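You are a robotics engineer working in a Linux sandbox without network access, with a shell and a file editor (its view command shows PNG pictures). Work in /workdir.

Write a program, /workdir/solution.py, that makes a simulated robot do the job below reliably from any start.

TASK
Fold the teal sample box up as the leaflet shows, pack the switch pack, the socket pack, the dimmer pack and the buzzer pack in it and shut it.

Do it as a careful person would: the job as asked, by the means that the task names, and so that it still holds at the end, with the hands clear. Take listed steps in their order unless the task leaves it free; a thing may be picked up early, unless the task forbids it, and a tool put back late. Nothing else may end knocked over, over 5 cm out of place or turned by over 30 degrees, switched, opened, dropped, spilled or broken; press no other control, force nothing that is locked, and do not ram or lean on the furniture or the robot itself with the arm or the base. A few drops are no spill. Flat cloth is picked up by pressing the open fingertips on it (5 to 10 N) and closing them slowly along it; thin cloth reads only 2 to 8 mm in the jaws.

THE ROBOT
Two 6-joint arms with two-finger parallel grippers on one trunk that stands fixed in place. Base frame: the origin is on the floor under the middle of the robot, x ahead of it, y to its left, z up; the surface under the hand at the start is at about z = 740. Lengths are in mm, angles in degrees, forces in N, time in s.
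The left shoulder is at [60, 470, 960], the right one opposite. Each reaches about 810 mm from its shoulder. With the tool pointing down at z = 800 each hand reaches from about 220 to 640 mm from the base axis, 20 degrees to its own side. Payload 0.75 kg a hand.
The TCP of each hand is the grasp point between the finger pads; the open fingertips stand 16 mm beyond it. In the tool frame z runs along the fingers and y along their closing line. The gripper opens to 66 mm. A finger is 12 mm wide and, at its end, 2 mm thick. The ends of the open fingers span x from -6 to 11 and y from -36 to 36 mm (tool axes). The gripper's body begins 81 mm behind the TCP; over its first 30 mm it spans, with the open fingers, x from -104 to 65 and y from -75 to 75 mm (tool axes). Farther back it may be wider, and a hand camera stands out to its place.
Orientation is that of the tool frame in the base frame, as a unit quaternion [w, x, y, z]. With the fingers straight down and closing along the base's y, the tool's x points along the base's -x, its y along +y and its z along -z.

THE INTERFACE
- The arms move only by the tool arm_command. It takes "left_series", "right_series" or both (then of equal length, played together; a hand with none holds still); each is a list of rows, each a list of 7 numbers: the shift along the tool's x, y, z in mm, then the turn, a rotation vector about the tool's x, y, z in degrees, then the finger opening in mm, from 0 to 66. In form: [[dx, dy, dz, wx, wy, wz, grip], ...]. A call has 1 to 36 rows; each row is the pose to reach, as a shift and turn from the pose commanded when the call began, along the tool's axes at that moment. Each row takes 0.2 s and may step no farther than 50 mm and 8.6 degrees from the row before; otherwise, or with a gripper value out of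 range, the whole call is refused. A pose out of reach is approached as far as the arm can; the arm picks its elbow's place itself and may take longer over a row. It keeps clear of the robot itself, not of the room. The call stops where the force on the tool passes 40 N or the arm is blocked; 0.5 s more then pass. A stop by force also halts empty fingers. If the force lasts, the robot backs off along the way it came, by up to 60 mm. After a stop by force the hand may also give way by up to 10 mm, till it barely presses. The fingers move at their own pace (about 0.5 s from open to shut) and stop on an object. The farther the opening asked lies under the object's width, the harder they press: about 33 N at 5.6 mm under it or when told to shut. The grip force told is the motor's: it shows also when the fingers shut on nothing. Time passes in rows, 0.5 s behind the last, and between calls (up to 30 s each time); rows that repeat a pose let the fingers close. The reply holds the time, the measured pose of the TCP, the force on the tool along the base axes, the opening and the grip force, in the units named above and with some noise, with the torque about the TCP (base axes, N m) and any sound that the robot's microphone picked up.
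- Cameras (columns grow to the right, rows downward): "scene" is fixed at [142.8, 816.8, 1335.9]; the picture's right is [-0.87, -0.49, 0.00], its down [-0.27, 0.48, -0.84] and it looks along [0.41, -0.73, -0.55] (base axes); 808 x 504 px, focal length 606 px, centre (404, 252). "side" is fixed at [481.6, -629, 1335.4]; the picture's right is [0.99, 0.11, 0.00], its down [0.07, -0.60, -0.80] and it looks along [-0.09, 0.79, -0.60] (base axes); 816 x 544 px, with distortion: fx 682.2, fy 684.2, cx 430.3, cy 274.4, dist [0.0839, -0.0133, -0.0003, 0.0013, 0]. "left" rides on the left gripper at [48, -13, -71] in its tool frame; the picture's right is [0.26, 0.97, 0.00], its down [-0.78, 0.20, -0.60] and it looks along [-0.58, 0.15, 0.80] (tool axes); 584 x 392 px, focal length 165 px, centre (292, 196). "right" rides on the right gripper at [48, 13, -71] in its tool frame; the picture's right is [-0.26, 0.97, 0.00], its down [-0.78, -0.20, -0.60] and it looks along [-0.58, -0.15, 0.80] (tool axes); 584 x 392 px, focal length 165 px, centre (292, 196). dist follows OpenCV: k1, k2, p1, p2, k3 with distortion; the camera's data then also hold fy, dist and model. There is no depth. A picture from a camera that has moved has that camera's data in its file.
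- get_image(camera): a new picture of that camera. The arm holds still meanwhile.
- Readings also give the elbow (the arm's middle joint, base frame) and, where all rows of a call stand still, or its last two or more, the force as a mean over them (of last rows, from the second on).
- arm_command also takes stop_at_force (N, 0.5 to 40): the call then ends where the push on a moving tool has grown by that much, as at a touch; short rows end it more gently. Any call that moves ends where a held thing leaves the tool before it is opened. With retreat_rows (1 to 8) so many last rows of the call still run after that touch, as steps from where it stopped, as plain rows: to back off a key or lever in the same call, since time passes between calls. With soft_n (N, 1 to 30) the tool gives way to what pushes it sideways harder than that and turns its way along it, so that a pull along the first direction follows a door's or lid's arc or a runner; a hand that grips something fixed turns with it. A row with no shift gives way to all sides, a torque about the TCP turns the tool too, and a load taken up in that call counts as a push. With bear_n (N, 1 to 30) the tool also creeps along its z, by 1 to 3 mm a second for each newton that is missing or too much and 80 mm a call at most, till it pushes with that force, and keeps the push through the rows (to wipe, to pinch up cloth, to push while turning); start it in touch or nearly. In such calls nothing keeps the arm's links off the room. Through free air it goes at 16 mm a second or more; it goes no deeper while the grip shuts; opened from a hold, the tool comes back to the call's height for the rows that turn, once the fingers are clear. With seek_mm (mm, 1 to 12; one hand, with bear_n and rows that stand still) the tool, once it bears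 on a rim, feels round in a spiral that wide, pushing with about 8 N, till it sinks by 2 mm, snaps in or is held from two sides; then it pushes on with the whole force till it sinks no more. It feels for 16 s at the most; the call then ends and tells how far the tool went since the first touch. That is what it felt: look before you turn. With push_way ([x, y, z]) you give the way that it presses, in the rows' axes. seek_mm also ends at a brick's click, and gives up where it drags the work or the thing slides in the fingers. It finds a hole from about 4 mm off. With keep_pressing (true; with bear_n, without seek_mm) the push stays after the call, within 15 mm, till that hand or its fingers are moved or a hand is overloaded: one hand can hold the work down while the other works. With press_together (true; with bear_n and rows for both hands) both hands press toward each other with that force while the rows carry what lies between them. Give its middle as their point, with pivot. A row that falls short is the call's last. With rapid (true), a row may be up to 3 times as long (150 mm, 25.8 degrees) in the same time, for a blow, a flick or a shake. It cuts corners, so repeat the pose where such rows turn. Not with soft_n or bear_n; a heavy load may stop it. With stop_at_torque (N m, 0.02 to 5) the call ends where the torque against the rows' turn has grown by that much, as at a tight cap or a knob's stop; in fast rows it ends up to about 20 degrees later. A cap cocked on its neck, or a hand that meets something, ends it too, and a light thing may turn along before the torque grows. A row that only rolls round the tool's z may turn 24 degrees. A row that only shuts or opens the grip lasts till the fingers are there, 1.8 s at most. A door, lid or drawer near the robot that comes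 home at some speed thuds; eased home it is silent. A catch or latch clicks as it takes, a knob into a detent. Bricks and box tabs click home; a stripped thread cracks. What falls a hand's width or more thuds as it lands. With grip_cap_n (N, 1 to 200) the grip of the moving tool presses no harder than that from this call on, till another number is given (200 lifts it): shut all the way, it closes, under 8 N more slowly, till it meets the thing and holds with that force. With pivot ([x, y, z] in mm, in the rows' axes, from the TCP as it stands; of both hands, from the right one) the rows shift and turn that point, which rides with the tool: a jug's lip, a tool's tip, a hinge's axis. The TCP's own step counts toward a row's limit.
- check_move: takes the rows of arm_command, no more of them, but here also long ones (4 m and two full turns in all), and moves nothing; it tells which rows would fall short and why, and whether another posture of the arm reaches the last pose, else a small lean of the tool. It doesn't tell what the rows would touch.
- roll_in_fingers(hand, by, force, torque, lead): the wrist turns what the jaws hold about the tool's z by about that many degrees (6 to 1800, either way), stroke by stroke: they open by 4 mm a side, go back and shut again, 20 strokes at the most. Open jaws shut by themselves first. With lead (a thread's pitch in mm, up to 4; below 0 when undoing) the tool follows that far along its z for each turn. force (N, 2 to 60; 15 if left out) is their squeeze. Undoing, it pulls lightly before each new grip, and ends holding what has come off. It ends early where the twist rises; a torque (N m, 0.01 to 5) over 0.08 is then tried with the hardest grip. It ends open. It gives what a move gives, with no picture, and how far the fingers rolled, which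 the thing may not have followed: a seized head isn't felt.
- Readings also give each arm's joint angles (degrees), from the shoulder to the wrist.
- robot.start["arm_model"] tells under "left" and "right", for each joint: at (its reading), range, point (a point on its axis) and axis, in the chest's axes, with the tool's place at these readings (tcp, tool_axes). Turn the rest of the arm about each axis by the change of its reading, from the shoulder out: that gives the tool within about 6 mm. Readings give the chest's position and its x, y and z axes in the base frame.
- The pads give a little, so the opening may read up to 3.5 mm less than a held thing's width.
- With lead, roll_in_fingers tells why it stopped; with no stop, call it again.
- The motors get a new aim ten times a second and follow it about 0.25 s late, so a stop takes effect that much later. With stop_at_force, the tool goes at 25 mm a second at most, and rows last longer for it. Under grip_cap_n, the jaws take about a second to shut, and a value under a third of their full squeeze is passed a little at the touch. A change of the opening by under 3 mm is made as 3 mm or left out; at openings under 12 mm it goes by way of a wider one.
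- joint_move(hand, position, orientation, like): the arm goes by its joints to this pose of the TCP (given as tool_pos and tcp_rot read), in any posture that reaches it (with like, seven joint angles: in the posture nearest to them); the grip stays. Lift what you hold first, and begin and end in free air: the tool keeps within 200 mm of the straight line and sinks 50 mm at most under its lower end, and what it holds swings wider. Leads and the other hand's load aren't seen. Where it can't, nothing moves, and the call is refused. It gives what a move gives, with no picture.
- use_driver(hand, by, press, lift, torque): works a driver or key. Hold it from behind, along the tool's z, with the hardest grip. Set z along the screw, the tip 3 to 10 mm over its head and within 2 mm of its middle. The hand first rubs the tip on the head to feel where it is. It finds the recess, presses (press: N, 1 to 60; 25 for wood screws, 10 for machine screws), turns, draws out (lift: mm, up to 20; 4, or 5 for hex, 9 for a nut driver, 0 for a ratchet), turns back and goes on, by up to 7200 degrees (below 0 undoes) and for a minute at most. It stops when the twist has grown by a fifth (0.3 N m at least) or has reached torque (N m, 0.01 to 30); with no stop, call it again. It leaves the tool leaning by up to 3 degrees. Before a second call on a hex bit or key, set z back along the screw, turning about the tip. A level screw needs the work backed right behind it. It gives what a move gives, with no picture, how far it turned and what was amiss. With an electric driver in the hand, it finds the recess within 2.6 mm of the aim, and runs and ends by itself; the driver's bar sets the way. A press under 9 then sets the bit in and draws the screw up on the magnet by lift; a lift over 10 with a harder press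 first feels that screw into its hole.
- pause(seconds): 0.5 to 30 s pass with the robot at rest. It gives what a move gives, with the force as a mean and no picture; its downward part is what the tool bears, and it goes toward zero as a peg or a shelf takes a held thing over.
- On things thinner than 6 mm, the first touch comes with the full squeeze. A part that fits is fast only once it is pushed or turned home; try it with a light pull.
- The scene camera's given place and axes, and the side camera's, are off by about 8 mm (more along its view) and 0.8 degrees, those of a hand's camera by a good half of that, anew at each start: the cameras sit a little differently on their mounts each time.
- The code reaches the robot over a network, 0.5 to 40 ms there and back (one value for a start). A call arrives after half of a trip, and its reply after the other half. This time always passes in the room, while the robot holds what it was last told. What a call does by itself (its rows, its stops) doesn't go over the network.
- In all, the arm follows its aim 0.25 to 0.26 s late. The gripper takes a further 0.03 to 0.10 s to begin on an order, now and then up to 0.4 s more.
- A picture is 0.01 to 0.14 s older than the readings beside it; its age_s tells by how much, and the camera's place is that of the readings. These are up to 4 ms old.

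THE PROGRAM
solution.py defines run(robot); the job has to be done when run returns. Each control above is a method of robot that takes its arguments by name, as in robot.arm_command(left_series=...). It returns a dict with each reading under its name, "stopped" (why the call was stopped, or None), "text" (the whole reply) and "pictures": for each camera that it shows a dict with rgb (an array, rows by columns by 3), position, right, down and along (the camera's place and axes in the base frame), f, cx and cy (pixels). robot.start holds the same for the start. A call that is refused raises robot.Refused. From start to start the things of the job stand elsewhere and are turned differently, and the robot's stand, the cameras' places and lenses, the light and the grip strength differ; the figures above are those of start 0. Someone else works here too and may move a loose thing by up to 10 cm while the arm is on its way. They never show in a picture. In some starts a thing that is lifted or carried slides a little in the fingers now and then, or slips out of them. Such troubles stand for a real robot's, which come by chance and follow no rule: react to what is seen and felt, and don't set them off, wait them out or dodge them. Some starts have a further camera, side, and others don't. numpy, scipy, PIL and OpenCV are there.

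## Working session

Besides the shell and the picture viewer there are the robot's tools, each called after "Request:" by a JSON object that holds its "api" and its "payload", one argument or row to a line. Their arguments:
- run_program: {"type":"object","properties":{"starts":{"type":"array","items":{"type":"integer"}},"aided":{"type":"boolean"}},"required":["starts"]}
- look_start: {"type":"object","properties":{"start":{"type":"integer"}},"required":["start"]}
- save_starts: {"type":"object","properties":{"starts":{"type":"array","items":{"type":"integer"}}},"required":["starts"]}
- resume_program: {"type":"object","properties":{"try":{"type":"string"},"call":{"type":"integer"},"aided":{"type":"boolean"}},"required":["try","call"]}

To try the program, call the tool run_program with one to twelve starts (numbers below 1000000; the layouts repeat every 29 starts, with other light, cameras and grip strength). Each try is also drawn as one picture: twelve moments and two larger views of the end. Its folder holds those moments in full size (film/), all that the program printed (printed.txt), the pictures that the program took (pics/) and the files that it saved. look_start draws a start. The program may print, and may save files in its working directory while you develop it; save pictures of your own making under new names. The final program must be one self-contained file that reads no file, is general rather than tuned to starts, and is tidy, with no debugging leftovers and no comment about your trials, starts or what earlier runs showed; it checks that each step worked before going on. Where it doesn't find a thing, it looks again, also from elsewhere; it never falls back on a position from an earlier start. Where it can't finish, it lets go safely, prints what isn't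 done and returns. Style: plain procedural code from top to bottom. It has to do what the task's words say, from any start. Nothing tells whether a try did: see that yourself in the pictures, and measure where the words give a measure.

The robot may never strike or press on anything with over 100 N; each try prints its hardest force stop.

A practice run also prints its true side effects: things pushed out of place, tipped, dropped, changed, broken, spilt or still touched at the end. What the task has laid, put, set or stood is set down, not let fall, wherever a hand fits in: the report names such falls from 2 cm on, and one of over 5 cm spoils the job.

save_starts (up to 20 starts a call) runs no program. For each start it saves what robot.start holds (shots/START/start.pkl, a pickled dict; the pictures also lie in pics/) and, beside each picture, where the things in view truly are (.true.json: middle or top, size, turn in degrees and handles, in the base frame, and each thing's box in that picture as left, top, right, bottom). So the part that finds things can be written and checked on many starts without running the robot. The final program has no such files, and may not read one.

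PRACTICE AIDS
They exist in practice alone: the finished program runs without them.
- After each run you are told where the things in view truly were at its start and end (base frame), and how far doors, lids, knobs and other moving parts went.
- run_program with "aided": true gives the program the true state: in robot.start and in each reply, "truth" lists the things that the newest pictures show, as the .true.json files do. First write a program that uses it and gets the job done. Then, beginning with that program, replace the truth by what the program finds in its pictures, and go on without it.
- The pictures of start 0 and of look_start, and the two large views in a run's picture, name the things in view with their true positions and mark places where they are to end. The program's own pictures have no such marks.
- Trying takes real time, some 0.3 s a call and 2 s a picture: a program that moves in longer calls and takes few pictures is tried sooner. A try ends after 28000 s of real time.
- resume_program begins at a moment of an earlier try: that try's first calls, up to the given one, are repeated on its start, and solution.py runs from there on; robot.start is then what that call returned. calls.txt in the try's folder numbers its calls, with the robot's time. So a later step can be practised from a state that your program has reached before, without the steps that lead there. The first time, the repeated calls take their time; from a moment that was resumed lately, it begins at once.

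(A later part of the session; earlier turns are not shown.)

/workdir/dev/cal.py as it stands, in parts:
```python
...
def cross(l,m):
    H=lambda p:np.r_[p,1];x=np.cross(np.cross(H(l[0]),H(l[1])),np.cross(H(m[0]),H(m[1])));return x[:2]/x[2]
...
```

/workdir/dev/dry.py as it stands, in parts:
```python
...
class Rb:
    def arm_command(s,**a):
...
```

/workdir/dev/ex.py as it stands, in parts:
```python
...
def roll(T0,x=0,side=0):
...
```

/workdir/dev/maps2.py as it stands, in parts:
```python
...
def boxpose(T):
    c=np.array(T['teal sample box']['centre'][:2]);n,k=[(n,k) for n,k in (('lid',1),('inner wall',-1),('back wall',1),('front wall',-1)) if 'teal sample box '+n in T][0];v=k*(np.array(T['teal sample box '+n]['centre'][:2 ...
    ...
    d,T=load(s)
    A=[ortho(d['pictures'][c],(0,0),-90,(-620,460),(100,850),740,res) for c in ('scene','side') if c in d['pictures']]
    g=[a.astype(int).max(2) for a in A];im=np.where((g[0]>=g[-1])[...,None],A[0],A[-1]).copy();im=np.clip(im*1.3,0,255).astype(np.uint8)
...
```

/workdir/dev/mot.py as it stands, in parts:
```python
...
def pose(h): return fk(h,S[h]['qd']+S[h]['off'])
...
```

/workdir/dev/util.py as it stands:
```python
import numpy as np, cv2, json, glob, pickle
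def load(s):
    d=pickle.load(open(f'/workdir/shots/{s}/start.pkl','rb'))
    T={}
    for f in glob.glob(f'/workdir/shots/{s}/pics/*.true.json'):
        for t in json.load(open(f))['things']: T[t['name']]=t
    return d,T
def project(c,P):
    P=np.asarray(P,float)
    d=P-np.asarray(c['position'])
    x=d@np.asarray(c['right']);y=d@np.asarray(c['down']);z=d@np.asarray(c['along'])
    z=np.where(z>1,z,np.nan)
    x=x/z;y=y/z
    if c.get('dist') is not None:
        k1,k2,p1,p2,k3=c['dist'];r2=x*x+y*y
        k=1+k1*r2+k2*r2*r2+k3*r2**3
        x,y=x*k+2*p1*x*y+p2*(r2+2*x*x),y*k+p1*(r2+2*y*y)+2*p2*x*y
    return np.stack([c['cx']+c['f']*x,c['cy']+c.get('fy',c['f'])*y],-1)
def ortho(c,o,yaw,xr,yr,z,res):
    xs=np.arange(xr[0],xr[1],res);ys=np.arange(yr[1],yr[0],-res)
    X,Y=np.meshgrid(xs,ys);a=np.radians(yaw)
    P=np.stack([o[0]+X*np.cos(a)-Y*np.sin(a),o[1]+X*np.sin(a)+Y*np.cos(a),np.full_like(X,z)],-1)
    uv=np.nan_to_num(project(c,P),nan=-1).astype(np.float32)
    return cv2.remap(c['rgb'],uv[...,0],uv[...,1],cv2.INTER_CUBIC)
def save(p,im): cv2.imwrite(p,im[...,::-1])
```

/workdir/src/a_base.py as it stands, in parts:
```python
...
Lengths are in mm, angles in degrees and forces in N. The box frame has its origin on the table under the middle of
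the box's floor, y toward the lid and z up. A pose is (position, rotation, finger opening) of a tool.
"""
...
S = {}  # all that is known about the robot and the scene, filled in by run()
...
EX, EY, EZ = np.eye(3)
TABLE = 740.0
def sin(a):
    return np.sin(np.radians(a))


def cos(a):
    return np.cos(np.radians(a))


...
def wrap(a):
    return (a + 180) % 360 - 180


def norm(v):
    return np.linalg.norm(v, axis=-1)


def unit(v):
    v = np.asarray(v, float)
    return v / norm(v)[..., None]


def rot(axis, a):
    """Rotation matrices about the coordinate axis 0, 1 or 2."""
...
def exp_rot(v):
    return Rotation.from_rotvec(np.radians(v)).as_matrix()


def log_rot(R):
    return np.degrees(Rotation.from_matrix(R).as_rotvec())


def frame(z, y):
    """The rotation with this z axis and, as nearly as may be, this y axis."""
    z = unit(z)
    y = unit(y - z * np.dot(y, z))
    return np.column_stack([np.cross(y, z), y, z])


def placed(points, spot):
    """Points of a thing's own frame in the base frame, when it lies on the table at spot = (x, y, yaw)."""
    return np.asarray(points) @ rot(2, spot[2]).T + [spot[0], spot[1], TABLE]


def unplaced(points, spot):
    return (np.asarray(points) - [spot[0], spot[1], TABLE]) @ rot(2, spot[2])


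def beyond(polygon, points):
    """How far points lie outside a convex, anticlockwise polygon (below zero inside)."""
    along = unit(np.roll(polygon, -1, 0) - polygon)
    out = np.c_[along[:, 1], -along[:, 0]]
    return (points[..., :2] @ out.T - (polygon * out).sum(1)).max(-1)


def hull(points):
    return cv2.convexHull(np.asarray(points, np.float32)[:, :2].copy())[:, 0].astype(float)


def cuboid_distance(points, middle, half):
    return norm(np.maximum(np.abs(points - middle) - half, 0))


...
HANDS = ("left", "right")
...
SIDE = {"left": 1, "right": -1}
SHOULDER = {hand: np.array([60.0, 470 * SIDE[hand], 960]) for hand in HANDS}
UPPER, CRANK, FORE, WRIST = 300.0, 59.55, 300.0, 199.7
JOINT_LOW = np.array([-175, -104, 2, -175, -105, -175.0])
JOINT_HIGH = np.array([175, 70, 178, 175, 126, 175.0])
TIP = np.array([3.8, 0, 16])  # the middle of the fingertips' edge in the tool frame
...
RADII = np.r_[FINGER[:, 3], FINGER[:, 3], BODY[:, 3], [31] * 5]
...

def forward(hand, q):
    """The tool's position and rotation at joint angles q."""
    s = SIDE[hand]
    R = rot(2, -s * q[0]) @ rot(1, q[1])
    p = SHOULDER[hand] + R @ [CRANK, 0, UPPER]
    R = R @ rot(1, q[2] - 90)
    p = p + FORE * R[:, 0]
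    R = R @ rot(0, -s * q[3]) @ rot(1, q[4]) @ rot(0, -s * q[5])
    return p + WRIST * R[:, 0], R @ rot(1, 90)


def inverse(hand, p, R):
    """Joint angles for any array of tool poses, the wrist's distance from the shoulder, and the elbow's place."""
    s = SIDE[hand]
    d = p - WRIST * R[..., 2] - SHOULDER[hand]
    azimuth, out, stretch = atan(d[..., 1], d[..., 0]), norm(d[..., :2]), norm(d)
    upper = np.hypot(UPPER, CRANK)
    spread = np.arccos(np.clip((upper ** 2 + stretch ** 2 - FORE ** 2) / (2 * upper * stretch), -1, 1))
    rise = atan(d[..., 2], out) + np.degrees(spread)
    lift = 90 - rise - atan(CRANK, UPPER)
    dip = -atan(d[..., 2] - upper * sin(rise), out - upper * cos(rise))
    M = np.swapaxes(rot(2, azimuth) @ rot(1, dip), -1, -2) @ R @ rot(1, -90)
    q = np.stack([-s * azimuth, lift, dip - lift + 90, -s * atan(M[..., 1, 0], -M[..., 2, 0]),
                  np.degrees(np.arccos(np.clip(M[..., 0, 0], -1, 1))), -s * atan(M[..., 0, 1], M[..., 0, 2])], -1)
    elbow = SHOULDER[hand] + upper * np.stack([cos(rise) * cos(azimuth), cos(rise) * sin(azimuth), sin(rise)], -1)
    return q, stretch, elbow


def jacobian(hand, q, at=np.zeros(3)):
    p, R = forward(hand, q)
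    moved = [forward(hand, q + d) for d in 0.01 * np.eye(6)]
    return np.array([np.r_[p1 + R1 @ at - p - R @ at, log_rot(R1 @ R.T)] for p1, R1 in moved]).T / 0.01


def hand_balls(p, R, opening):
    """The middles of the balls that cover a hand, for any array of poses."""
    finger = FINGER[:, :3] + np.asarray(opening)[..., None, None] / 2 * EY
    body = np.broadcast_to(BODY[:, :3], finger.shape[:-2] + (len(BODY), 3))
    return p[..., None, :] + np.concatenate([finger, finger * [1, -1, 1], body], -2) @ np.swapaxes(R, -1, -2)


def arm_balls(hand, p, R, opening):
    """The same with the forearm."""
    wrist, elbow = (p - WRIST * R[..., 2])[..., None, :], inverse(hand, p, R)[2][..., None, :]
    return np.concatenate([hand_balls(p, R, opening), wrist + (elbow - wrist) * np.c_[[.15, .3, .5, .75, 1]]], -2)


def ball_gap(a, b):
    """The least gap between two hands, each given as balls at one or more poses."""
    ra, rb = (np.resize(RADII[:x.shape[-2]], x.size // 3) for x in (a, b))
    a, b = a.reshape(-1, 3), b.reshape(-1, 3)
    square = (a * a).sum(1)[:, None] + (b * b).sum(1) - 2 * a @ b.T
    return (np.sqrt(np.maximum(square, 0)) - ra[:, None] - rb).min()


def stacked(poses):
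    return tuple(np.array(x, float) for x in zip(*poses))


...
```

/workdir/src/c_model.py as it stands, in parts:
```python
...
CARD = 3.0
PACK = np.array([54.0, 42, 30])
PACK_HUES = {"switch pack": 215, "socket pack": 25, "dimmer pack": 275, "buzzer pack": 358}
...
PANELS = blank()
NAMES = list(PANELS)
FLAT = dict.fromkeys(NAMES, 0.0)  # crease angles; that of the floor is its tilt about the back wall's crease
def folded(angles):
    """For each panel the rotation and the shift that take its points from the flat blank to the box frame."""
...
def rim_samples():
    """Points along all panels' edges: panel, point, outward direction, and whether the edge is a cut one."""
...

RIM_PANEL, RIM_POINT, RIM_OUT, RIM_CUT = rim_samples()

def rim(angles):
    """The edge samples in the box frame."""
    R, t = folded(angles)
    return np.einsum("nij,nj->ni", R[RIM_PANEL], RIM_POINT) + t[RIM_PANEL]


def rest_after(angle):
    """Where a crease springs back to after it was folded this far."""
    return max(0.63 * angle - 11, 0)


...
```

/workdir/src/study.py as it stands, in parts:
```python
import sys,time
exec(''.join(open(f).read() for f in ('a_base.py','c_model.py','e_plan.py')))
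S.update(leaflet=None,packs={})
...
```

```bash
cd /workdir/src; python3 - <<'E'
s=open('a_base.py').read()
old=s[s.index('def forward('):s.index('def inverse(')]
new='''def forward(hand, q):
    """The tool's position and rotation for any array of joint angles."""
    s, q = SIDE[hand], np.moveaxis(q, -1, 0)
    R = rot(2, -s * q[0]) @ rot(1, q[1])
    p = SHOULDER[hand] + R @ [CRANK, 0, UPPER]
    R = R @ rot(1, q[2] - 90)
    p = p + FORE * R[..., 0]
    R = R @ rot(0, -s * q[3]) @ rot(1, q[4]) @ rot(0, -s * q[5])
    return p + WRIST * R[..., 0], R @ rot(1, 90)


'''
s=s.replace(old,new)
old=s[s.index('def jacobian('):s.index('def hand_balls(')]
new='''def jacobian(hand, q, at=np.zeros(3)):
    p, R = forward(hand, q)
    p1, R1 = forward(hand, q + 0.01 * np.eye(6))
    return np.c_[p1 + R1 @ at - p - R @ at, log_rot(R1 @ R.T)].T / 0.01


'''
s=s.replace(old,new)
s=s.replace('''def beyond(''','''def placed_pose(pose, spot):
    return placed(pose[0], spot), rot(2, spot[2]) @ pose[1], pose[2]


def grid(*ranges):
    return np.array(list(itertools.product(*ranges)), float)


def beyond(''')
s=s.replace('''def cuboid_distance(points, middle, half):''','''def gaps_between(a, b):
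    return np.sqrt(np.maximum((a * a).sum(1)[:, None] + (b * b).sum(1) - 2 * a @ b.T, 0))


def cuboid_distance(points, middle, half):''')
old=s[s.index('    a, b = a.reshape(-1, 3), b.reshape(-1, 3)'):s.index('def stacked(')]
s=s.replace(old,'''    return (gaps_between(a.reshape(-1, 3), b.reshape(-1, 3)) - ra[:, None] - rb).min()


''')
open('a_base.py','w').write(s)

s=open('c_model.py').read()
old=s[s.index('RIM_PANEL, RIM_POINT'):s.index('def rest_after')]
new='''def face_samples():
    """Points spread over all panels: panel and point."""
    points = grid(np.arange(-128, 129, 16), np.arange(-167, 289, 16), [CARD / 2])
    return [np.array(column) for column in zip(*[
        (i, p) for i, name in enumerate(NAMES) for p in points[beyond(PANELS[name][3], points) < -3]])]


def carried_by(name):
    """Whether each panel turns with the crease of this one."""
    def hangs(panel):
        return panel is not None and (panel == name or hangs(PANELS[panel][0]))
    return np.array([hangs(panel) for panel in NAMES])


RIM_PANEL, RIM_POINT, RIM_OUT, RIM_CUT = rim_samples()
FACE_PANEL, FACE_POINT = face_samples()
CARRIED = np.array([carried_by(name) for name in NAMES])


def bent(moves, panels, points):
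    """Points of the flat blank in the box frame."""
    return np.einsum("nij,nj->ni", moves[0][panels], points) + moves[1][panels]


def card_points(angles):
    """Points all over the card, in the box frame."""
    return bent(folded(angles), np.r_[RIM_PANEL[::2], FACE_PANEL], np.r_[RIM_POINT[::2], FACE_POINT])


'''
s=s.replace(old,new)
open('c_model.py','w').write(s)
E
cat > d_see.py <<'E'
# ---------------------------------------------------------------- seeing

HAND_VIEW = Rotation.from_matrix(np.array([[.2563, .9666, 0], [-.7759, .2057, -.5964], [-.5765, .1528, .8027]]).T)
FINGER_SHAPE = np.array([(x, y, 17) for x in (-2, 10) for y in (-1, 3)] + [
    (x, y, z) for x, z in ((-27, -57), (26, -46), (26, -58)) for y in (6, 29)])
LEAFLET = (420, 295, 26)  # width and length of its face, and how far it leans back
LEAFLET_FOOT = grid((0, 195), (-212, 212))


def camera_of(hand, q=None):
    """The axes and the place of a hand's camera at the joint angles last read."""
    arm = S[hand]
    p, R = forward(hand, (arm["read"] if q is None else q) + arm["offset"])
    return R @ arm["view"], p + R @ arm["mount"]


def project(view, points):
    """Pixel coordinates of points; far outside the picture for those behind the camera."""
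    ray = (points - view["at"]) @ view["axes"]
    depth = np.maximum(ray[..., 2], 1e-3)
    x, y = ray[..., 0] / depth, ray[..., 1] / depth
    if view["dist"] is not None:
        k1, k2, p1, p2, k3 = view["dist"]
        r = np.minimum(x * x + y * y, 1)
        k = 1 + r * (k1 + r * (k2 + r * k3))
        x, y = x * k + 2 * p1 * x * y + p2 * (r + 2 * x * x), y * k + p1 * (r + 2 * y * y) + 2 * p2 * x * y
    return np.clip(np.stack([x, y], -1) * view["f"] + view["centre"], -9999, 9999)


def sample(picture, pixels, order=0):
    """The picture's values at pixels, zero outside."""
    return map_coordinates(picture, [pixels[..., 1], pixels[..., 0]], order=order, output=np.float32)


def view_of(camera, picture):
    """A picture with its camera's pose, its teal parts and the parts that no hand hides."""
    view = dict(camera=camera, rgb=picture["rgb"], dist=picture.get("dist"), at=np.array(picture["position"], float),
                f=np.array([picture["f"], picture.get("fy", picture["f"])]),
                centre=np.array([picture["cx"], picture["cy"]]) - 0.5,
                axes=frame(picture["along"], np.array(picture["down"], float)))
    clear = np.ones(picture["rgb"].shape[:2], np.uint8)
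    if camera in HANDS:
        view["axes"], view["at"] = camera_of(camera)
    elif camera in S["fixed"]:
        view["axes"], view["at"] = S["fixed"][camera]
    for hand in HANDS:
        p, R, opening = measured(hand)
        if hand == camera:
            for side in (1, -1):
                corners = project(view, p + (FINGER_SHAPE + opening / 2 * EY) * [1, side, 1] @ R.T)
                cv2.fillConvexPoly(clear, hull(corners).astype(np.int32), 0)
            clear[320:] = 0
        else:
            balls = arm_balls(hand, p, R, opening)
            for ball, radius in zip(balls, RADII):
                depth = (ball - view["at"]) @ view["axes"][:, 2]
                if depth > 40:
                    size = view["f"][0] * radius / depth
                    cv2.circle(clear, project(view, ball).astype(int).tolist(), int(size), 0, -1)
    red, green, blue = cv2.split(cv2.GaussianBlur(picture["rgb"].astype(np.float32), (0, 0), 0.7))
    view["chroma"] = (green + blue) / 2 - red - 1.5 * np.maximum(np.abs(blue - 1.03 * green) - 0.12 * green - 3, 0)
    view["teal"] = view["chroma"] / ((green + blue) / 2 + 8)
    view["light"] = cv2.max(cv2.max(red, green), blue)
    view["clear"] = cv2.erode(clear, np.ones((5, 5), np.uint8), borderValue=0)
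    return view


def look(camera):
    reply = S["robot"].get_image(camera=camera)
    for hand in HANDS:
        S[hand]["read"] = joint_reading(reply, hand)
    return view_of(camera, reply["pictures"][camera])


def search(evidence, spots):
    """How well each spot fits: evidence lists (view, votes for each pixel, points on the thing, points beside it)."""
    score = np.zeros(len(spots))
    for view, votes, inside, outside in evidence:
        points = np.r_[inside, outside]
        weights = np.r_[np.full(len(inside), 1 / len(inside)), np.full(len(outside), -1 / len(outside))]
        for k in range(0, len(spots), 1000):
            part = spots[k:k + 1000]
            moved = points @ np.swapaxes(rot(2, part[:, 2]), 1, 2) + np.c_[part[:, :2], [TABLE] * len(part)][:, None]
            score[k:k + 1000] += sample(votes, project(view, moved)) @ weights
    return score / len(evidence)


def best_spot(evidence, spots, shift, turn):
    """The best fitting of these spots, which lie so far apart, refined; and its score."""
    found = []
    for spot in spots[np.argsort(-search(evidence, spots))[:3]]:
        for scale in (0.5, 0.2, 0.08):
            near = spot + grid(*[range(-2, 3)] * 3) * [shift, shift, turn] * scale
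            score = search(evidence, near)
            spot = near[score.argmax()]
        found.append((spot, score.max()))
    return max(found, key=lambda f: f[1])


def covered(moves, eye, points, own, nearer):
    """Whether the ray from the eye to each point meets another panel than its own (if nearer: before the point)."""
    hit = np.zeros(len(points), bool)
    for i, (R, t) in enumerate(zip(*moves)):
        start, ray = (eye - t) @ R, (points - eye) @ R
        part = (CARD / 2 - start[2]) / (ray[:, 2] + 1e-9)
        inside = beyond(PANELS[NAMES[i]][3], start + part[:, None] * ray) < 1
        hit |= inside & (own != i) & (part > 0) & ((part < 1 - 2 / norm(ray)) | (not nearer))
    return hit


def box_edges(view, spot, angles):
    """The edge samples that this camera should see: panels, points, directions along the edge and away from teal."""
    moves, eye = folded(angles), unplaced(view["at"], spot)
    point, normal = bent(moves, RIM_PANEL, RIM_POINT), moves[0][RIM_PANEL, :, 2]
    out, to_eye = np.einsum("nij,nj->ni", moves[0][RIM_PANEL], RIM_OUT), unit(eye - point)
    facing = (to_eye * normal).sum(1)
    normal = normal * np.sign(facing)[:, None]
    point = point + CARD / 2 * normal
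    cut_shows = RIM_CUT & ((to_eye * out).sum(1) > 0.3)
    seen = cut_shows | (np.abs(facing) > 0.15) & ~covered(moves, eye, point + 5 * out, RIM_PANEL, False)
    seen &= ~covered(moves, eye, point - out, RIM_PANEL, True)
    seen &= sample(view["clear"], project(view, placed(point, spot))) > 0
    away = np.where(cut_shows[:, None], -normal, out)
    return RIM_PANEL[seen], (RIM_POINT + np.sign(facing)[:, None] * CARD / 2 * EZ)[seen], away[seen], np.cross(
        normal, out)[seen]


def find_edges(view, points, away, along, reach):
    """Where teal ends within reach pixels of each point: its pixel, the normal there, the offset, and whether found."""
    pixel = project(view, points)
    normal = unit((project(view, points + along) - pixel)[:, ::-1] * [1, -1] + 1e-9)
    normal *= np.sign(((project(view, points + away) - pixel) * normal).sum(1))[:, None]
    steps = np.arange(-reach - 4, reach + 4.1, 0.5)
    line = pixel[:, None] + normal[:, None] * steps[:, None]
    chroma, teal, clear = sample(view["chroma"], line, 1), sample(view["teal"], line, 1), sample(view["clear"], line)
    before, after = teal[:, 2:-14], np.min([teal[:, k:k - 16] for k in (10, 12, 14)], 0)
    fall = (chroma[:, 6:-10] - chroma[:, 10:-6]) / (np.abs(chroma[:, 2:-14]) + 10)
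    peak = (fall >= np.roll(fall, 1, 1)) & (fall >= np.roll(fall, -1, 1)) & (fall > 0.18)
    peak &= (before > 0.27) & (after < 0.5 * before) & (clear[:, 2:-14] * clear[:, 14:-2] > 0)
    peak[:, [0, -1]] = False
    k = np.where(peak, np.abs(steps[8:-8]), 999).argmin(1).clip(1, peak.shape[1] - 2)
    a, b, c = (fall[np.arange(len(k)), k + d] for d in (-1, 0, 1))
    return pixel, normal, steps[8:-8][k] + (0.25 * (c - a) / (2 * b - a - c + 1e-6)).clip(-.5, .5), peak.any(1)


def fit_box(view, spot, angles, doubt, reaches, without=()):
    """Fit the card's edges. doubt: how far the spot (3), the camera (3 + 3) and each crease may be off."""
    view, x = dict(view), np.zeros(len(doubt))
    axes, at, start = view["axes"], view["at"], np.array([angles[name] for name in NAMES])
    skipped = CARRIED[[NAMES.index(name) for name in without]].any(0)
    spot0, prior = np.array(spot, float), np.diag(1 / (np.array(doubt) + 1e-4) ** 2)
    for reach in reaches:
        panels, flat, away, along = (part[keep] for edges in [box_edges(view, spot, angles)]
                                     for keep in [~skipped[edges[0]]] for part in edges)
        turn = rot(2, spot[2])
        pixel, normal, offset, found = find_edges(view, placed(bent(folded(angles), panels, flat), spot),
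                                                  away @ turn.T, along @ turn.T, reach)
        if found.sum() < 15:
            return None
        target, normal = (pixel + normal * offset[:, None])[found], normal[found]
        for _ in range(3):
            moves = folded(angles)
            points = placed(bent(moves, panels[found], flat[found]), spot)
            pixel = project(view, points)
            miss = ((pixel - target) * normal).sum(1)
            slope = np.stack([((project(view, points + 0.1 * d) - pixel) * normal).sum(1) * 10 for d in np.eye(3)], 1)
            pivots = placed(bent(moves, np.arange(len(NAMES)), np.array([PANELS[n][1] for n in NAMES])), spot)
            hinges = np.einsum("nij,nj->ni", moves[0], np.cross([PANELS[n][2] for n in NAMES], EZ)) @ turn.T
            swing = np.radians(np.einsum("nki,ki->nk", np.cross(points[:, None] - pivots, slope[:, None]), hinges))
            J = np.c_[slope[:, :2], np.radians(np.cross(points - placed([0, 0, 0], spot), slope)[:, 2]), -slope,
                      -np.radians(np.cross(points - view["at"], slope)), swing * CARRIED[:, panels[found]].T]
            noise = max(reach / 6, 0.5)
            weights = 1 / (noise ** 2 + miss ** 2) / 2
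            information = J.T @ (J * weights[:, None]) + prior
            x -= np.linalg.solve(information, J.T @ (weights * miss) + prior @ x)
            spot, angles = spot0 + x[:3], dict(zip(NAMES, start + x[9:]))
            view["at"], view["axes"] = at + x[3:6], exp_rot(x[6:9]) @ axes
    good = np.bincount(panels[found][np.abs(miss) < 1.2], minlength=len(NAMES))
    return dict(view=view, spot=spot, angles=angles, spread=np.linalg.inv(information), count=good.sum(),
                share=good.sum() / len(panels), seen=dict(zip(NAMES, good)))


def scan_crease(view, spot, angles, name, doubt):
    """The angle of one crease at which most of its panel's edges are found."""
    def support(angle):
        trial = {**angles, name: angle}
        panels, flat, away, along = box_edges(view, spot, trial)
        own, turn = CARRIED[NAMES.index(name), panels], rot(2, spot[2])
        _, _, offset, found = find_edges(view, placed(bent(folded(trial), panels[own], flat[own]), spot),
                                         away[own] @ turn.T, along[own] @ turn.T, 4)
        return (found / (1 + (offset / 2) ** 2)).sum() - 0.15 * own.sum() - ((angle - angles[name]) / doubt) ** 2
    return max(np.unique(np.clip(angles[name] + np.arange(-3 * doubt, 3 * doubt + 1, 2.5), 0, 150)), key=support)


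def box_evidence(view, angles, spot):
    moves = folded(angles)
    beside = bent(moves, RIM_PANEL, RIM_POINT + 10 * RIM_OUT)
    beside = beside[~covered(moves, unplaced(view["at"], spot), beside, -1, False)]
    votes = np.where(view["teal"] > 0.3, 1, -(view["light"] > 55).astype(np.float32)) * view["clear"]
    return view, votes, bent(moves, FACE_PANEL, FACE_POINT)[::3], beside[::3]


def doubts(spot, shift, turn, creases=()):
    return np.r_[spot, spot, spot / 2, [shift] * 3, [turn] * 3, [dict(creases).get(name, 0) for name in NAMES]]


def track_box(view, spot, unsure):
    """The box's spot and creases from one picture, or None; unsure tells by how much some creases may be off."""
    shift, turn = (0.5, 0.2) if view["camera"] in HANDS else (2, 0.2)
    creases = {name: 3 if abs(angle) > 4 else 0.7 for name, angle in S["angles"].items()}
    angles = dict(S["angles"])
    fit = fit_box(view, spot, angles, doubts(8, shift, turn, creases), (16, 9, 5), unsure) or fit_box(
        view, spot, angles, doubts(8, shift, turn, {**creases, **unsure}), (16, 9, 5))
    if fit is None:
        return None
    for name, doubt in unsure.items():
        angles[name] = scan_crease(fit["view"], fit["spot"], angles, name, doubt)
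    fit = fit_box(view, fit["spot"], angles, doubts(8, shift, turn, {**creases, **unsure}), (6, 4, 3))
    sure = fit and fit["count"] >= 30 and fit["share"] > 0.4 and np.diag(fit["spread"])[:3].max() < 1.5 ** 2
    return fit if sure else None


def hsv_of(view):
    if "hsv" not in view:
        view["hsv"] = cv2.split(cv2.cvtColor(cv2.GaussianBlur(view["rgb"].astype(np.float32), (0, 0), 0.7),
                                             cv2.COLOR_RGB2HSV))
    return view["hsv"]


def on_plane(view, pixels, z):
    ray = np.c_[(pixels - view["centre"]) / view["f"], np.ones(len(pixels))] @ view["axes"].T
    return view["at"] + ray * ((z - view["at"][2]) / np.minimum(ray[:, 2:], -1e-3))


def find_pack(view, name, floor=0.0):
    """(misfit in mm, spot) of the patch that looks most like this pack standing at height floor, or None."""
    hue, saturation, value = hsv_of(view)
    mask = (np.abs(wrap(hue - PACK_HUES[name])) < (13 if abs(wrap(PACK_HUES[name])) < 40 else 22)) & (
        saturation > 0.42) & (value > 22)
    mask = cv2.morphologyEx(mask.astype(np.uint8), cv2.MORPH_CLOSE, np.ones((3, 3), np.uint8))
    mask = cv2.morphologyEx(mask, cv2.MORPH_OPEN, np.ones((2, 2), np.uint8), anchor=(0, 0))
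    corners = grid((-.5, .5), (-.5, .5), (0, 1)) * PACK + floor * EZ
    ways = np.c_[cos(np.arange(0, 360, 10)), sin(np.arange(0, 360, 10))]
    found = []
    for contour in cv2.findContours(mask, cv2.RETR_EXTERNAL, cv2.CHAIN_APPROX_NONE)[0]:
        outline = contour[:, 0] - 0.5
        middle = on_plane(view, (outline.min(0) + outline.max(0))[None] / 2, TABLE + floor + 15)[0]
        scale = (middle - view["at"]) @ view["axes"][:, 2] / view["f"][0]
        if not (100 < middle[0] < 800 and abs(middle[1]) < 600 and 35 < np.ptp(outline, axis=0).max() * scale < 150):
            continue
        reach = (outline @ ways.T).max(0) + 0.5
        clear = sample(view["clear"], outline[(outline @ ways.T).argmax(0)] + 2 * ways) > 0
        if clear.sum() < 22:
            continue
        fit = min((least_squares(lambda spot: ((project(view, placed(corners, spot)) @ ways.T).max(0) - reach)[clear],
                                 [*middle[:2], yaw], loss="soft_l1", max_nfev=12) for yaw in (10, 70, 130)),
                  key=lambda f: f.cost)
        found.append((np.sqrt(np.mean(fit.fun ** 2)) * scale + (36 - clear.sum()) / 20, fit.x))
    return min((f for f in found if f[0] < 3), key=lambda f: f[0], default=None)


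def find_leaflet(views):
    """The leaflet's footprint on the table, or None."""
    width, length, lean = LEAFLET
    up = np.array([sin(lean), 0, cos(lean)])
    inside, outside = (np.array([y * EY + s * up for y, s in points]) for points in (
        np.r_[grid(np.linspace(-.47, .47, 16) * width, (8, 18, length - 10)),
              grid((8 - width / 2, width / 2 - 8), np.linspace(20, length - 20, 12))],
        np.r_[grid(np.linspace(-.47, .47, 16) * width, (-14, length + 14)),
              grid((-14 - width / 2, width / 2 + 14), np.linspace(20, length - 20, 8))]))
    evidence = []
    for view in views:
        table = np.median(sample(view["light"], project(view, placed(grid((-150, 150), range(-100, 200, 25), [0]),
                                                                     S["box"]))))
        white = (hsv_of(view)[1] < 0.25) & (view["light"] > 1.35 * max(table, 80))
        evidence.append((view, white.astype(np.float32) * view["clear"], inside, outside))
    spot, score = best_spot(evidence, grid(range(300, 900, 20), range(-100, 600, 25), range(-30, 76, 7)), 20, 6)
    return hull(placed(np.c_[LEAFLET_FOOT, np.zeros(4)], spot)) if score > 0.15 else None


def find_table_edge(views):
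    """The table's near edge, as a spot on it whose x axis points across the table."""
    line = grid([0], range(-300, 301, 15), [0])
    evidence = []
    for view in views:
        colour = np.log(cv2.GaussianBlur(view["rgb"].astype(np.float32), (0, 0), 1) + 8)
        tint = colour - colour.mean(2, keepdims=True)
        plain = (view["teal"] < 0.2) & (view["light"] > 55) & (view["clear"] > 0)
        pixels = project(view, placed(grid((-145, 145), range(-150, 280, 10), [0]), S["box"]))
        pixels = pixels[sample(plain, pixels) > 0]
        if len(pixels) > 10:
            column, row = pixels.round().astype(int).T
            alike = norm(tint - np.median(tint[row, column], 0)) < 0.07
            alike &= np.abs(colour[..., 1] - np.median(colour[row, column, 1])) < 0.45
            votes = np.where(alike, 1, -(view["teal"] < 0.3).astype(np.float32)) * view["clear"]
            evidence.append((view, votes, np.r_[line + 10 * EX, line + 30 * EX], np.r_[line - 4 * EX, line - 14 * EX]))
    spots = grid(range(100, 460, 8), [50], range(-60, 61, 3))
    things = np.array([[*spot[:2], TABLE] for spot in [S["box"], *S["packs"].values()]])
    spots = spots[[unplaced(things, spot)[:, 0].min() > 25 for spot in spots]]
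    return spots[search(evidence, spots).argmax()]


def fit_line(picture, a, b, reach):
    """The straight edge from dark to light that runs near the points a and b."""
    along = np.linspace(0, 1, max(6, int(norm(b - a))))[:, None]
    normal, steps = unit(b - a)[::-1] * [1, -1], np.arange(-reach - 1, reach + 1.1, 0.25)
    profile = sample(picture, (a + (b - a) * along)[:, None] + normal * steps[:, None], 1)
    rise = profile[:, 8:] - profile[:, :-8]
    k = rise.argmax(1).clip(1, rise.shape[1] - 2)
    low, top, high = (rise[np.arange(len(k)), k + d] for d in (-1, 0, 1))
    offset = steps[4:-4][k] + (0.125 * (low - high) / (low - 2 * top + high - 1e-6)).clip(-.25, .25)
    terms, line = np.c_[np.ones(len(along)), along], np.array([np.median(offset), 0])
    for _ in range(6):
        weights = top.clip(0, 40) / (1 + ((offset - terms @ line) / 0.4) ** 2) + 1e-6
        line = np.linalg.solve(terms.T @ (terms * weights[:, None]), terms.T @ (weights * offset))
    return np.cross([*(a + normal * line[0]), 1], [*(b + normal * line.sum()), 1])


def fingertip_corners(light, guess, outline):
    """The two corners of a fingertip, from its outline's three edges (as pairs of pixels from the guess)."""
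    edges = np.array(outline, float)
    starts = np.where((norm(edges[:, 0]) < norm(edges[:, 1]))[:, None], edges[:, 0], edges[:, 1])
    ways = edges.sum(1) - 2 * starts
    points = starts + unit(ways) * (np.linspace(0.05, 0.95, 12)[:, None] * norm(ways).clip(0, 35))[..., None]
    normals = 2.5 * unit(edges[:, 1] - edges[:, 0])[:, ::-1] * [1, -1]
    places = grid(range(-26, 27), range(-26, 27))[:, None, None] + guess
    contrast = np.log((sample(light, places + points + normals, 1) + 15) / (
        sample(light, places + points - normals, 1) + 15))
    lines = []
    for a, b in edges + places[contrast.clip(-.2, .5).mean((1, 2)).argmax(), 0]:
        trim = (b - a) * (0.08 if norm(b - a) > 20 else 0.2)
        a, b = a + trim, b - trim
        for reach in (6 if norm(b - a) > 20 else 3, 2):
            line = fit_line(light, a, b, reach)
            a, b = (p - line[:2] * (line @ [*p, 1]) / (line[:2] @ line[:2]) for p in (a, b))
        lines.append(line)
    corners = np.cross(lines[1], [lines[0], lines[2]])
    return corners[:, :2] / corners[:, 2:]


def camera_mount(hand, picture):
    """The place and the axes of a hand's camera in the tool frame, from where it sees the open fingertips."""
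    rgb = picture["rgb"] if hand == "left" else picture["rgb"][:, ::-1]
    light = cv2.GaussianBlur(rgb.max(2).astype(np.float32), (0, 0), 0.7)
    near = fingertip_corners(light, (236, 152), [((-70, 9), (0, 0)), ((0, 0), (0, 11)), ((0, 11), (-28, 72))])
    far = fingertip_corners(light, (346, 180), [((2, 62), (-6, 12)), ((-6, 12), (0, 0)), ((0, 0), (55, 31))])[::-1]
    axes, place = HAND_VIEW.as_matrix(), 0
    for pixels, x, weight in zip(zip(near, far), (8.9, -1.3), (0.65, 0.35)):
        rays = np.c_[(np.array(pixels) - [291.5, 195.5]) / picture["f"], [1, 1]] @ axes.T
        lengths = np.linalg.lstsq(rays.T * [-1, 1], 66.5 * EY, rcond=None)[0]
        place = place + weight * ([x, 0, 16] - lengths @ rays / 2)
    if not norm(place - [48, -13, -71]) < 14:
        place = np.array([48.0, -13, -71])
    mirror = np.diag([1, SIDE[hand], 1])
    return mirror @ place, mirror @ axes @ np.diag([SIDE[hand], 1, 1])


E
cat > b_move.py <<'E'
# ---------------------------------------------------------------- moving

SLACK_LOW = np.array([-.17, .1, -.1, -.17, -.27, -.22])  # friction and weight leave each joint this far off its command
SLACK_HIGH = np.array([.17, 2.1, .8, .17, .27, .22])
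GIVE = 0.0573 / np.radians([200, 220, 220, 60, 100, 20])  # degrees that each joint yields to a load


def joint_reading(reply, hand):
    """The joint angles, made finer with the tool's pose that was read beside them."""
    q = np.delete(reply[hand + "_joint angles"], 2)
    p, R = forward(hand, q)
    turned = Rotation.from_quat(np.roll(reply[hand + "_tcp_rot"], -1)).as_matrix()
    weights = 1 / np.repeat([0.12, 0.06], 3)
    J, miss = jacobian(hand, q) * weights[:, None], np.r_[reply[hand + "_tool_pos"] - p, log_rot(turned @ R.T)]
    return q + np.linalg.solve(J.T @ J + np.eye(6) / 0.035 ** 2, J.T @ (miss * weights))


def rest_at(hand, q, slack):
    S[hand].update(read=q, at=q, wanted=q, command=q - slack, load=0)


def wanted(hand):
    """The pose that the hand was last sent to."""
    return *forward(hand, S[hand]["wanted"] + S[hand]["offset"]), S[hand]["opening"]


def measured(hand):
    return *forward(hand, S[hand]["read"] + S[hand]["offset"]), S["reply"][hand + "_width"]


def tip_of(pose, finger=0):
    return pose[0] + pose[1] @ (TIP + finger * pose[2] / 2 * EY)


def in_steps(hand, poses, step, turn):
    p, R, _ = wanted(hand)
    path = []
    for p1, R1, opening in poses:
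        swing = log_rot(R.T @ R1)
        count = max(1, int(np.ceil(max(norm(p1 - p) / step, norm(swing) / turn) - 1e-6)))
        path += [(p + (p1 - p) * k, R @ exp_rot(swing * k), opening) for k in np.arange(1, count + 1) / count]
        p, R = p1, R1
    return path


def rows_for(hand, path, push):
    """The rows that make the soft arm follow a path and push with a force, and the state that they end in."""
    arm = S[hand]
    p0, R0 = forward(hand, arm["command"])
    q, slack = arm["at"], np.clip(arm["at"] - arm["command"] + arm["load"], SLACK_LOW, SLACK_HIGH)
    rows, load = [], np.zeros(6)
    for p, R, opening in path:
        goal = np.clip(inverse(hand, p, R)[0] - arm["offset"], JOINT_LOW, JOINT_HIGH)
        slack, q = np.clip(slack - 12 * (goal - q) * (SLACK_HIGH - SLACK_LOW), SLACK_LOW, SLACK_HIGH), goal
        if push is not None:
            load = jacobian(hand, q, TIP)[:3].T @ push * GIVE
            slack = np.clip(slack - 4 * load * (SLACK_HIGH - SLACK_LOW), SLACK_LOW, SLACK_HIGH)
        p, R = forward(hand, q - slack + load)
        rows.append([*((p - p0) @ R0), *log_rot(R0.T @ R), float(np.clip(opening, 0, 66))])
    return np.array(rows), dict(wanted=q, at=q, command=q - slack + load, load=load, opening=rows[-1][6])


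def go(hand, poses, push=None, hold=0, step=22, turn=5.5, touching=False, carrying=False, **options):
    """Move a hand through poses of the base frame. False if a force or, when carrying, a slip has ended the move."""
    path = in_steps(hand, poses, step, turn)
    path += path[-1:] * hold
    arm, calls = S[hand], 0
    while path and calls < 12:
        rows, end = rows_for(hand, path[:30], push)
        jumps = np.diff(np.vstack([np.zeros(7), rows]), axis=0)
        parts = np.ceil(np.maximum(norm(jumps[:, :3]) / 46, norm(jumps[:, 3:6]) / 8.2) + 1e-9).astype(int)
        if parts.sum() > 36 and len(rows) > 1:
            count = max(1, (parts.cumsum() <= 36).sum())
            (rows, end), jumps, parts = rows_for(hand, path[:count], push), jumps[:count], parts[:count]
        series = [(row - jump * k / n * np.r_[np.ones(6), 0]).tolist()
                  for row, jump, n in zip(rows, jumps, parts) for k in range(n)[::-1]]
        reply = S["reply"] = S["robot"].arm_command(**{hand + "_series": series}, **options)
        S["clicks"] += len(re.findall(r"click", " ".join(re.findall(r"heard:.*", reply["text"]))))
        stop, calls, before = reply["stopped"] or "", calls + 1, arm["read"]
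        for either in HANDS:
            S[either]["read"] = joint_reading(reply, either)
        if stop:
            reset = "measured one" in stop
            for either in HANDS if reset else [hand]:
                rest_at(either, S[either]["read"], 0 if reset else (SLACK_LOW + SLACK_HIGH) / 2)
            row = int(re.search(r"row (\d+)|$", stop)[1] or 1)
            arm["opening"] = series[min(row, len(series)) - 1][6]
            if carrying or "left the tool" not in stop:
                return False
            path = path[min((parts.cumsum() < row).sum(), len(path) - 1):]
            continue
        arm.update(end)
        if push is None and not touching:
            q, slack = arm["read"], end["wanted"] - end["command"]
            dragged = ((slack <= SLACK_LOW + 1e-6) | (slack >= SLACK_HIGH - 1e-6)) & (np.abs(q - before) > 0.2)
            arm.update(at=q, command=np.where(dragged, end["command"] + 0.7 * np.clip(q - end["wanted"], -.5, .5),
                                              q - np.clip(q - end["command"], SLACK_LOW, SLACK_HIGH)))
        path = path[len(rows):]
    return not path


def settle(hand, within=0.8):
    """Repeat the last pose till the fingertips are there."""
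    for _ in range(3):
        if norm(tip_of(measured(hand)) - tip_of(wanted(hand))) < within:
            break
        go(hand, [wanted(hand)])


E
cat > /workdir/dev/tv1.py <<'E'
import sys,time
sys.path.insert(0,'/workdir/dev')
from util import load
import maps2
exec(''.join(open('/workdir/src/'+f).read() for f in ('a_base.py','b_move.py','c_model.py','d_see.py')))
np.set_printoptions(precision=1,suppress=True,linewidth=170)
def begin(d):
    S.update(reply=d,fixed={},angles=dict(FLAT),packs={},leaflet=None,clicks=0)
    for h in HANDS:
        m,v=camera_mount(h,d['pictures'][h]);S[h]=dict(offset=np.zeros(6),mount=m,view=v,opening=66);rest_at(h,joint_reading(d,h),0)
    return {n:view_of(n,c) for n,c in d['pictures'].items()}
def draw(view,spot,angles):
    im=np.ascontiguousarray((255*(view['rgb']/255.)**.75).astype(np.uint8));im[view['clear']==0]//=2;im[view['clear']==0,0]+=50
    P,f,a,l=box_edges(view,spot,angles);t=rot(2,spot[2]);px,n,o,fo=find_edges(view,placed(bent(folded(angles),P,f),spot),a@t.T,l@t.T,3)
    for p,k,oo in zip(px,fo,o): cv2.circle(im,p.round().astype(int).tolist(),1,(255,255,0) if k and abs(oo)<1.2 else (255,0,0),-1)
    return im
if __name__=='__main__':
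  for s in map(int,sys.argv[1:] or range(29)):
    d,T=load(s);t=time.time();V=begin(d);tb=maps2.boxpose(T)
    ev=[box_evidence(v,FLAT,(400,150,0)) for v in V.values()]
    spot,sc=best_spot([e for e in ev if e[0]['camera']!='side'],grid(range(240,580,22),range(-150,420,22),range(-180,180,12)),22,12);S['box']=spot;t1=time.time()
    fits={n:fit_box(v,spot,FLAT,doubts(0,10,3),(24,16,10,5,3,3)) for n,v in V.items()}
    print(s,np.r_[(spot-tb)[:2],wrap(spot[2]-tb[2])],round(sc,2),{n[:2]:f and (int(f['count']),round(f['share'],2)) for n,f in fits.items()},round(t1-t,1),round(time.time()-t1,1),S['left']['mount'])
E
cd /workdir/dev; python3 tv1.py 2>&1 | sed 's/np.float64//g' | tail -32
```

```text
0 [ 0.1 -7.8  0.2] 1.24 {'sc': (250, (0.8)), 'ri': (79, (0.9)), 'le': (198, (0.91)), 'si': (261, (0.89))} 0.9 0.3 [ 52.5 -18.3 -80.7]
1 [-7.  -7.7 -0.2] 1.11 {'sc': (244, (0.83)), 'ri': (29, (0.97)), 'le': (202, (0.88)), 'si': (265, (0.85))} 0.8 0.3 [ 45.5 -12.3 -70.9]
2 [0.  3.  1.8] 1.33 {'sc': (270, (0.99)), 'ri': (97, (0.85)), 'le': (248, (0.89)), 'si': (270, (0.86))} 0.8 0.2 [ 56.6 -14.3 -78.9]
3 [ 3.  -9.2 -2.8] 1.03 {'sc': (184, (0.7)), 'ri': (74, (0.74)), 'le': (152, (0.93)), 'si': (193, (0.66))} 0.6 0.2 [ 54.5 -12.2 -77.8]
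4 [16.   4.2 -0.4] 1.16 {'sc': (260, (0.84)), 'ri': (110, (0.96)), 'le': (196, (0.84)), 'si': (235, (0.96))} 0.6 0.2 [ 49.4 -11.3 -79. ]
5 [ 4.6 -2.   1. ] 0.99 {'sc': (271, (0.86)), 'ri': (52, (0.98)), 'le': (182, (0.82)), 'si': (220, (0.72))} 0.6 0.2 [ 43.7  -6.5 -70. ]
6 [-3.6 -7.9  1.1] 1.16 {'sc': (269, (0.92)), 'ri': (71, (1.0)), 'le': (209, (0.89)), 'si': (265, (0.85))} 0.7 0.2 [ 41.8 -13.4 -69.8]
7 [-15.2   9.4   3.3] 1.14 {'sc': (257, (0.95)), 'ri': (78, (0.8)), 'le': (243, (0.89)), 'si': (268, (0.85))} 0.6 0.2 [ 47.   -9.7 -70.1]
8 [  0.4 -12.   -0.9] 1.15 {'sc': (153, (0.91)), 'ri': (153, (0.94)), 'le': (188, (0.88)), 'si': (267, (0.85))} 0.7 0.2 [ 47.8 -12.5 -71.8]
9 [-8.5 -9.5  1.2] 1.38 {'sc': (269, (1.0)), 'ri': (82, (0.93)), 'le': (208, (0.9)), 'si': (270, (0.86))} 0.7 0.2 [ 52.1 -18.9 -75.5]
10 [11.4  2.4  0.9] 1.26 {'sc': (231, (0.74)), 'ri': (97, (0.78)), 'le': (201, (0.86)), 'si': (270, (0.92))} 0.6 0.3 [ 51.9 -15.2 -75.8]
11 [ 2.8 -4.8  2.6] 1.16 {'sc': (261, (0.84)), 'ri': (41, (0.98)), 'le': (193, (0.87)), 'si': (230, (0.96))} 0.7 0.2 [ 47.9 -14.8 -71.3]
12 [-27.6  -1.6  -0.9] 1.23 {'sc': (243, (0.83)), 'ri': (103, (0.82)), 'le': (216, (0.89)), 'si': (211, (0.78))} 0.7 0.2 [ 45.8 -11.8 -68.3]
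13 [-5.8 15.6 -1.4] 1.02 {'sc': (255, (0.82)), 'ri': (57, (0.63)), 'le': (154, (0.98)), 'si': (95, (0.5))} 0.7 0.2 [ 50.   -7.3 -73.2]
14 [-10.2   8.5  -0.8] 1.13 {'sc': (258, (0.91)), 'ri': (61, (0.79)), 'le': (202, (0.88)), 'si': (269, (0.95))} 0.8 0.3 [ 54.5 -12.7 -71.3]
15 [-14.6  -1.6  -1. ] 1.15 {'sc': (228, (0.82)), 'ri': (63, (0.73)), 'le': (229, (0.92)), 'si': (268, (0.86))} 0.9 0.3 [ 48.2 -12.9 -72.6]
16 [ 18.5 -11.6   1.1] 1.07 {'sc': (268, (0.95)), 'ri': (24, (0.24)), 'le': (207, (0.92)), 'si': (259, (0.83))} 0.7 0.2 [ 46.4  -9.3 -75.2]
17 [-5.6 -7.2  1.2] 1.39 {'sc': (239, (0.77)), 'ri': (112, (0.91)), 'le': (209, (0.92)), 'si': (269, (0.86))} 0.8 0.3 [ 45.3  -6.7 -71.5]
18 [-2.   2.1  1.3] 1.14 {'sc': (255, (0.92)), 'ri': (39, (0.95)), 'le': (201, (0.82)), 'si': (254, (0.81))} 0.8 0.2 [ 48.2 -11.5 -69.1]
19 [ 9.9 13.6 -0.1] 1.05 {'sc': (257, (0.82)), 'ri': (45, (0.38)), 'le': (219, (0.9)), 'si': (267, (0.98))} 0.8 0.3 [ 45.9 -13.5 -77.2]
20 [ 3.   0.2 -0.2] 1.27 {'sc': (269, (0.93)), 'ri': (56, (0.79)), 'le': (202, (0.79)), 'si': (259, (0.96))} 0.7 0.3 [ 49.2 -14.1 -74.2]
21 [ 9.  -5.6 -0.9] 1.44 {'sc': (269, (0.86)), 'ri': (73, (0.87)), 'le': (182, (0.86)), 'si': (228, (0.73))} 0.7 0.2 [ 46.9 -13.2 -65.3]
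22 [5.2 7.  0.2] 1.4 {'sc': (268, (0.99)), 'ri': (119, (0.8)), 'le': (218, (0.86)), 'si': (268, (0.89))} 0.6 0.3 [ 50.3  -9.6 -64.3]
23 [ -0.3 -29.3  -1.8] 1.01 {'sc': (264, (0.84)), 'ri': None, 'le': (172, (0.8)), 'si': (266, (0.85))} 0.7 0.2 [ 50.4  -9.8 -74.1]
24 [ 1.4 -4.6  1.5] 1.04 {'sc': (202, (0.86)), 'ri': (130, (0.94)), 'le': (189, (0.9)), 'si': (254, (0.94))} 0.7 0.3 [ 49.7 -14.8 -72.1]
25 [ 7.2  5.4 -1.4] 0.95 {'sc': (214, (0.78)), 'ri': (53, (0.69)), 'le': (151, (0.98)), 'si': (155, (0.8))} 0.7 0.2 [ 45.2 -12.9 -69.8]
26 [20.4 -0.8 -1.3] 1.16 {'sc': (271, (0.86)), 'ri': (82, (0.98)), 'le': (195, (0.87)), 'si': (266, (0.85))} 0.7 0.2 [ 50.4 -12.8 -69.7]
27 [-0.6 -1.2  1.2] 1.13 {'sc': (260, (0.96)), 'ri': (87, (0.81)), 'le': (220, (0.91)), 'si': (167, (0.88))} 0.6 0.2 [ 45.   -7.9 -67.2]
28 [13.4  1.4 -2.4] 1.0 {'sc': (179, (0.57)), 'ri': (98, (0.88)), 'le': (117, (0.98)), 'si': (170, (0.58))} 0.7 0.2 [ 48.9 -13.1 -68. ]
```

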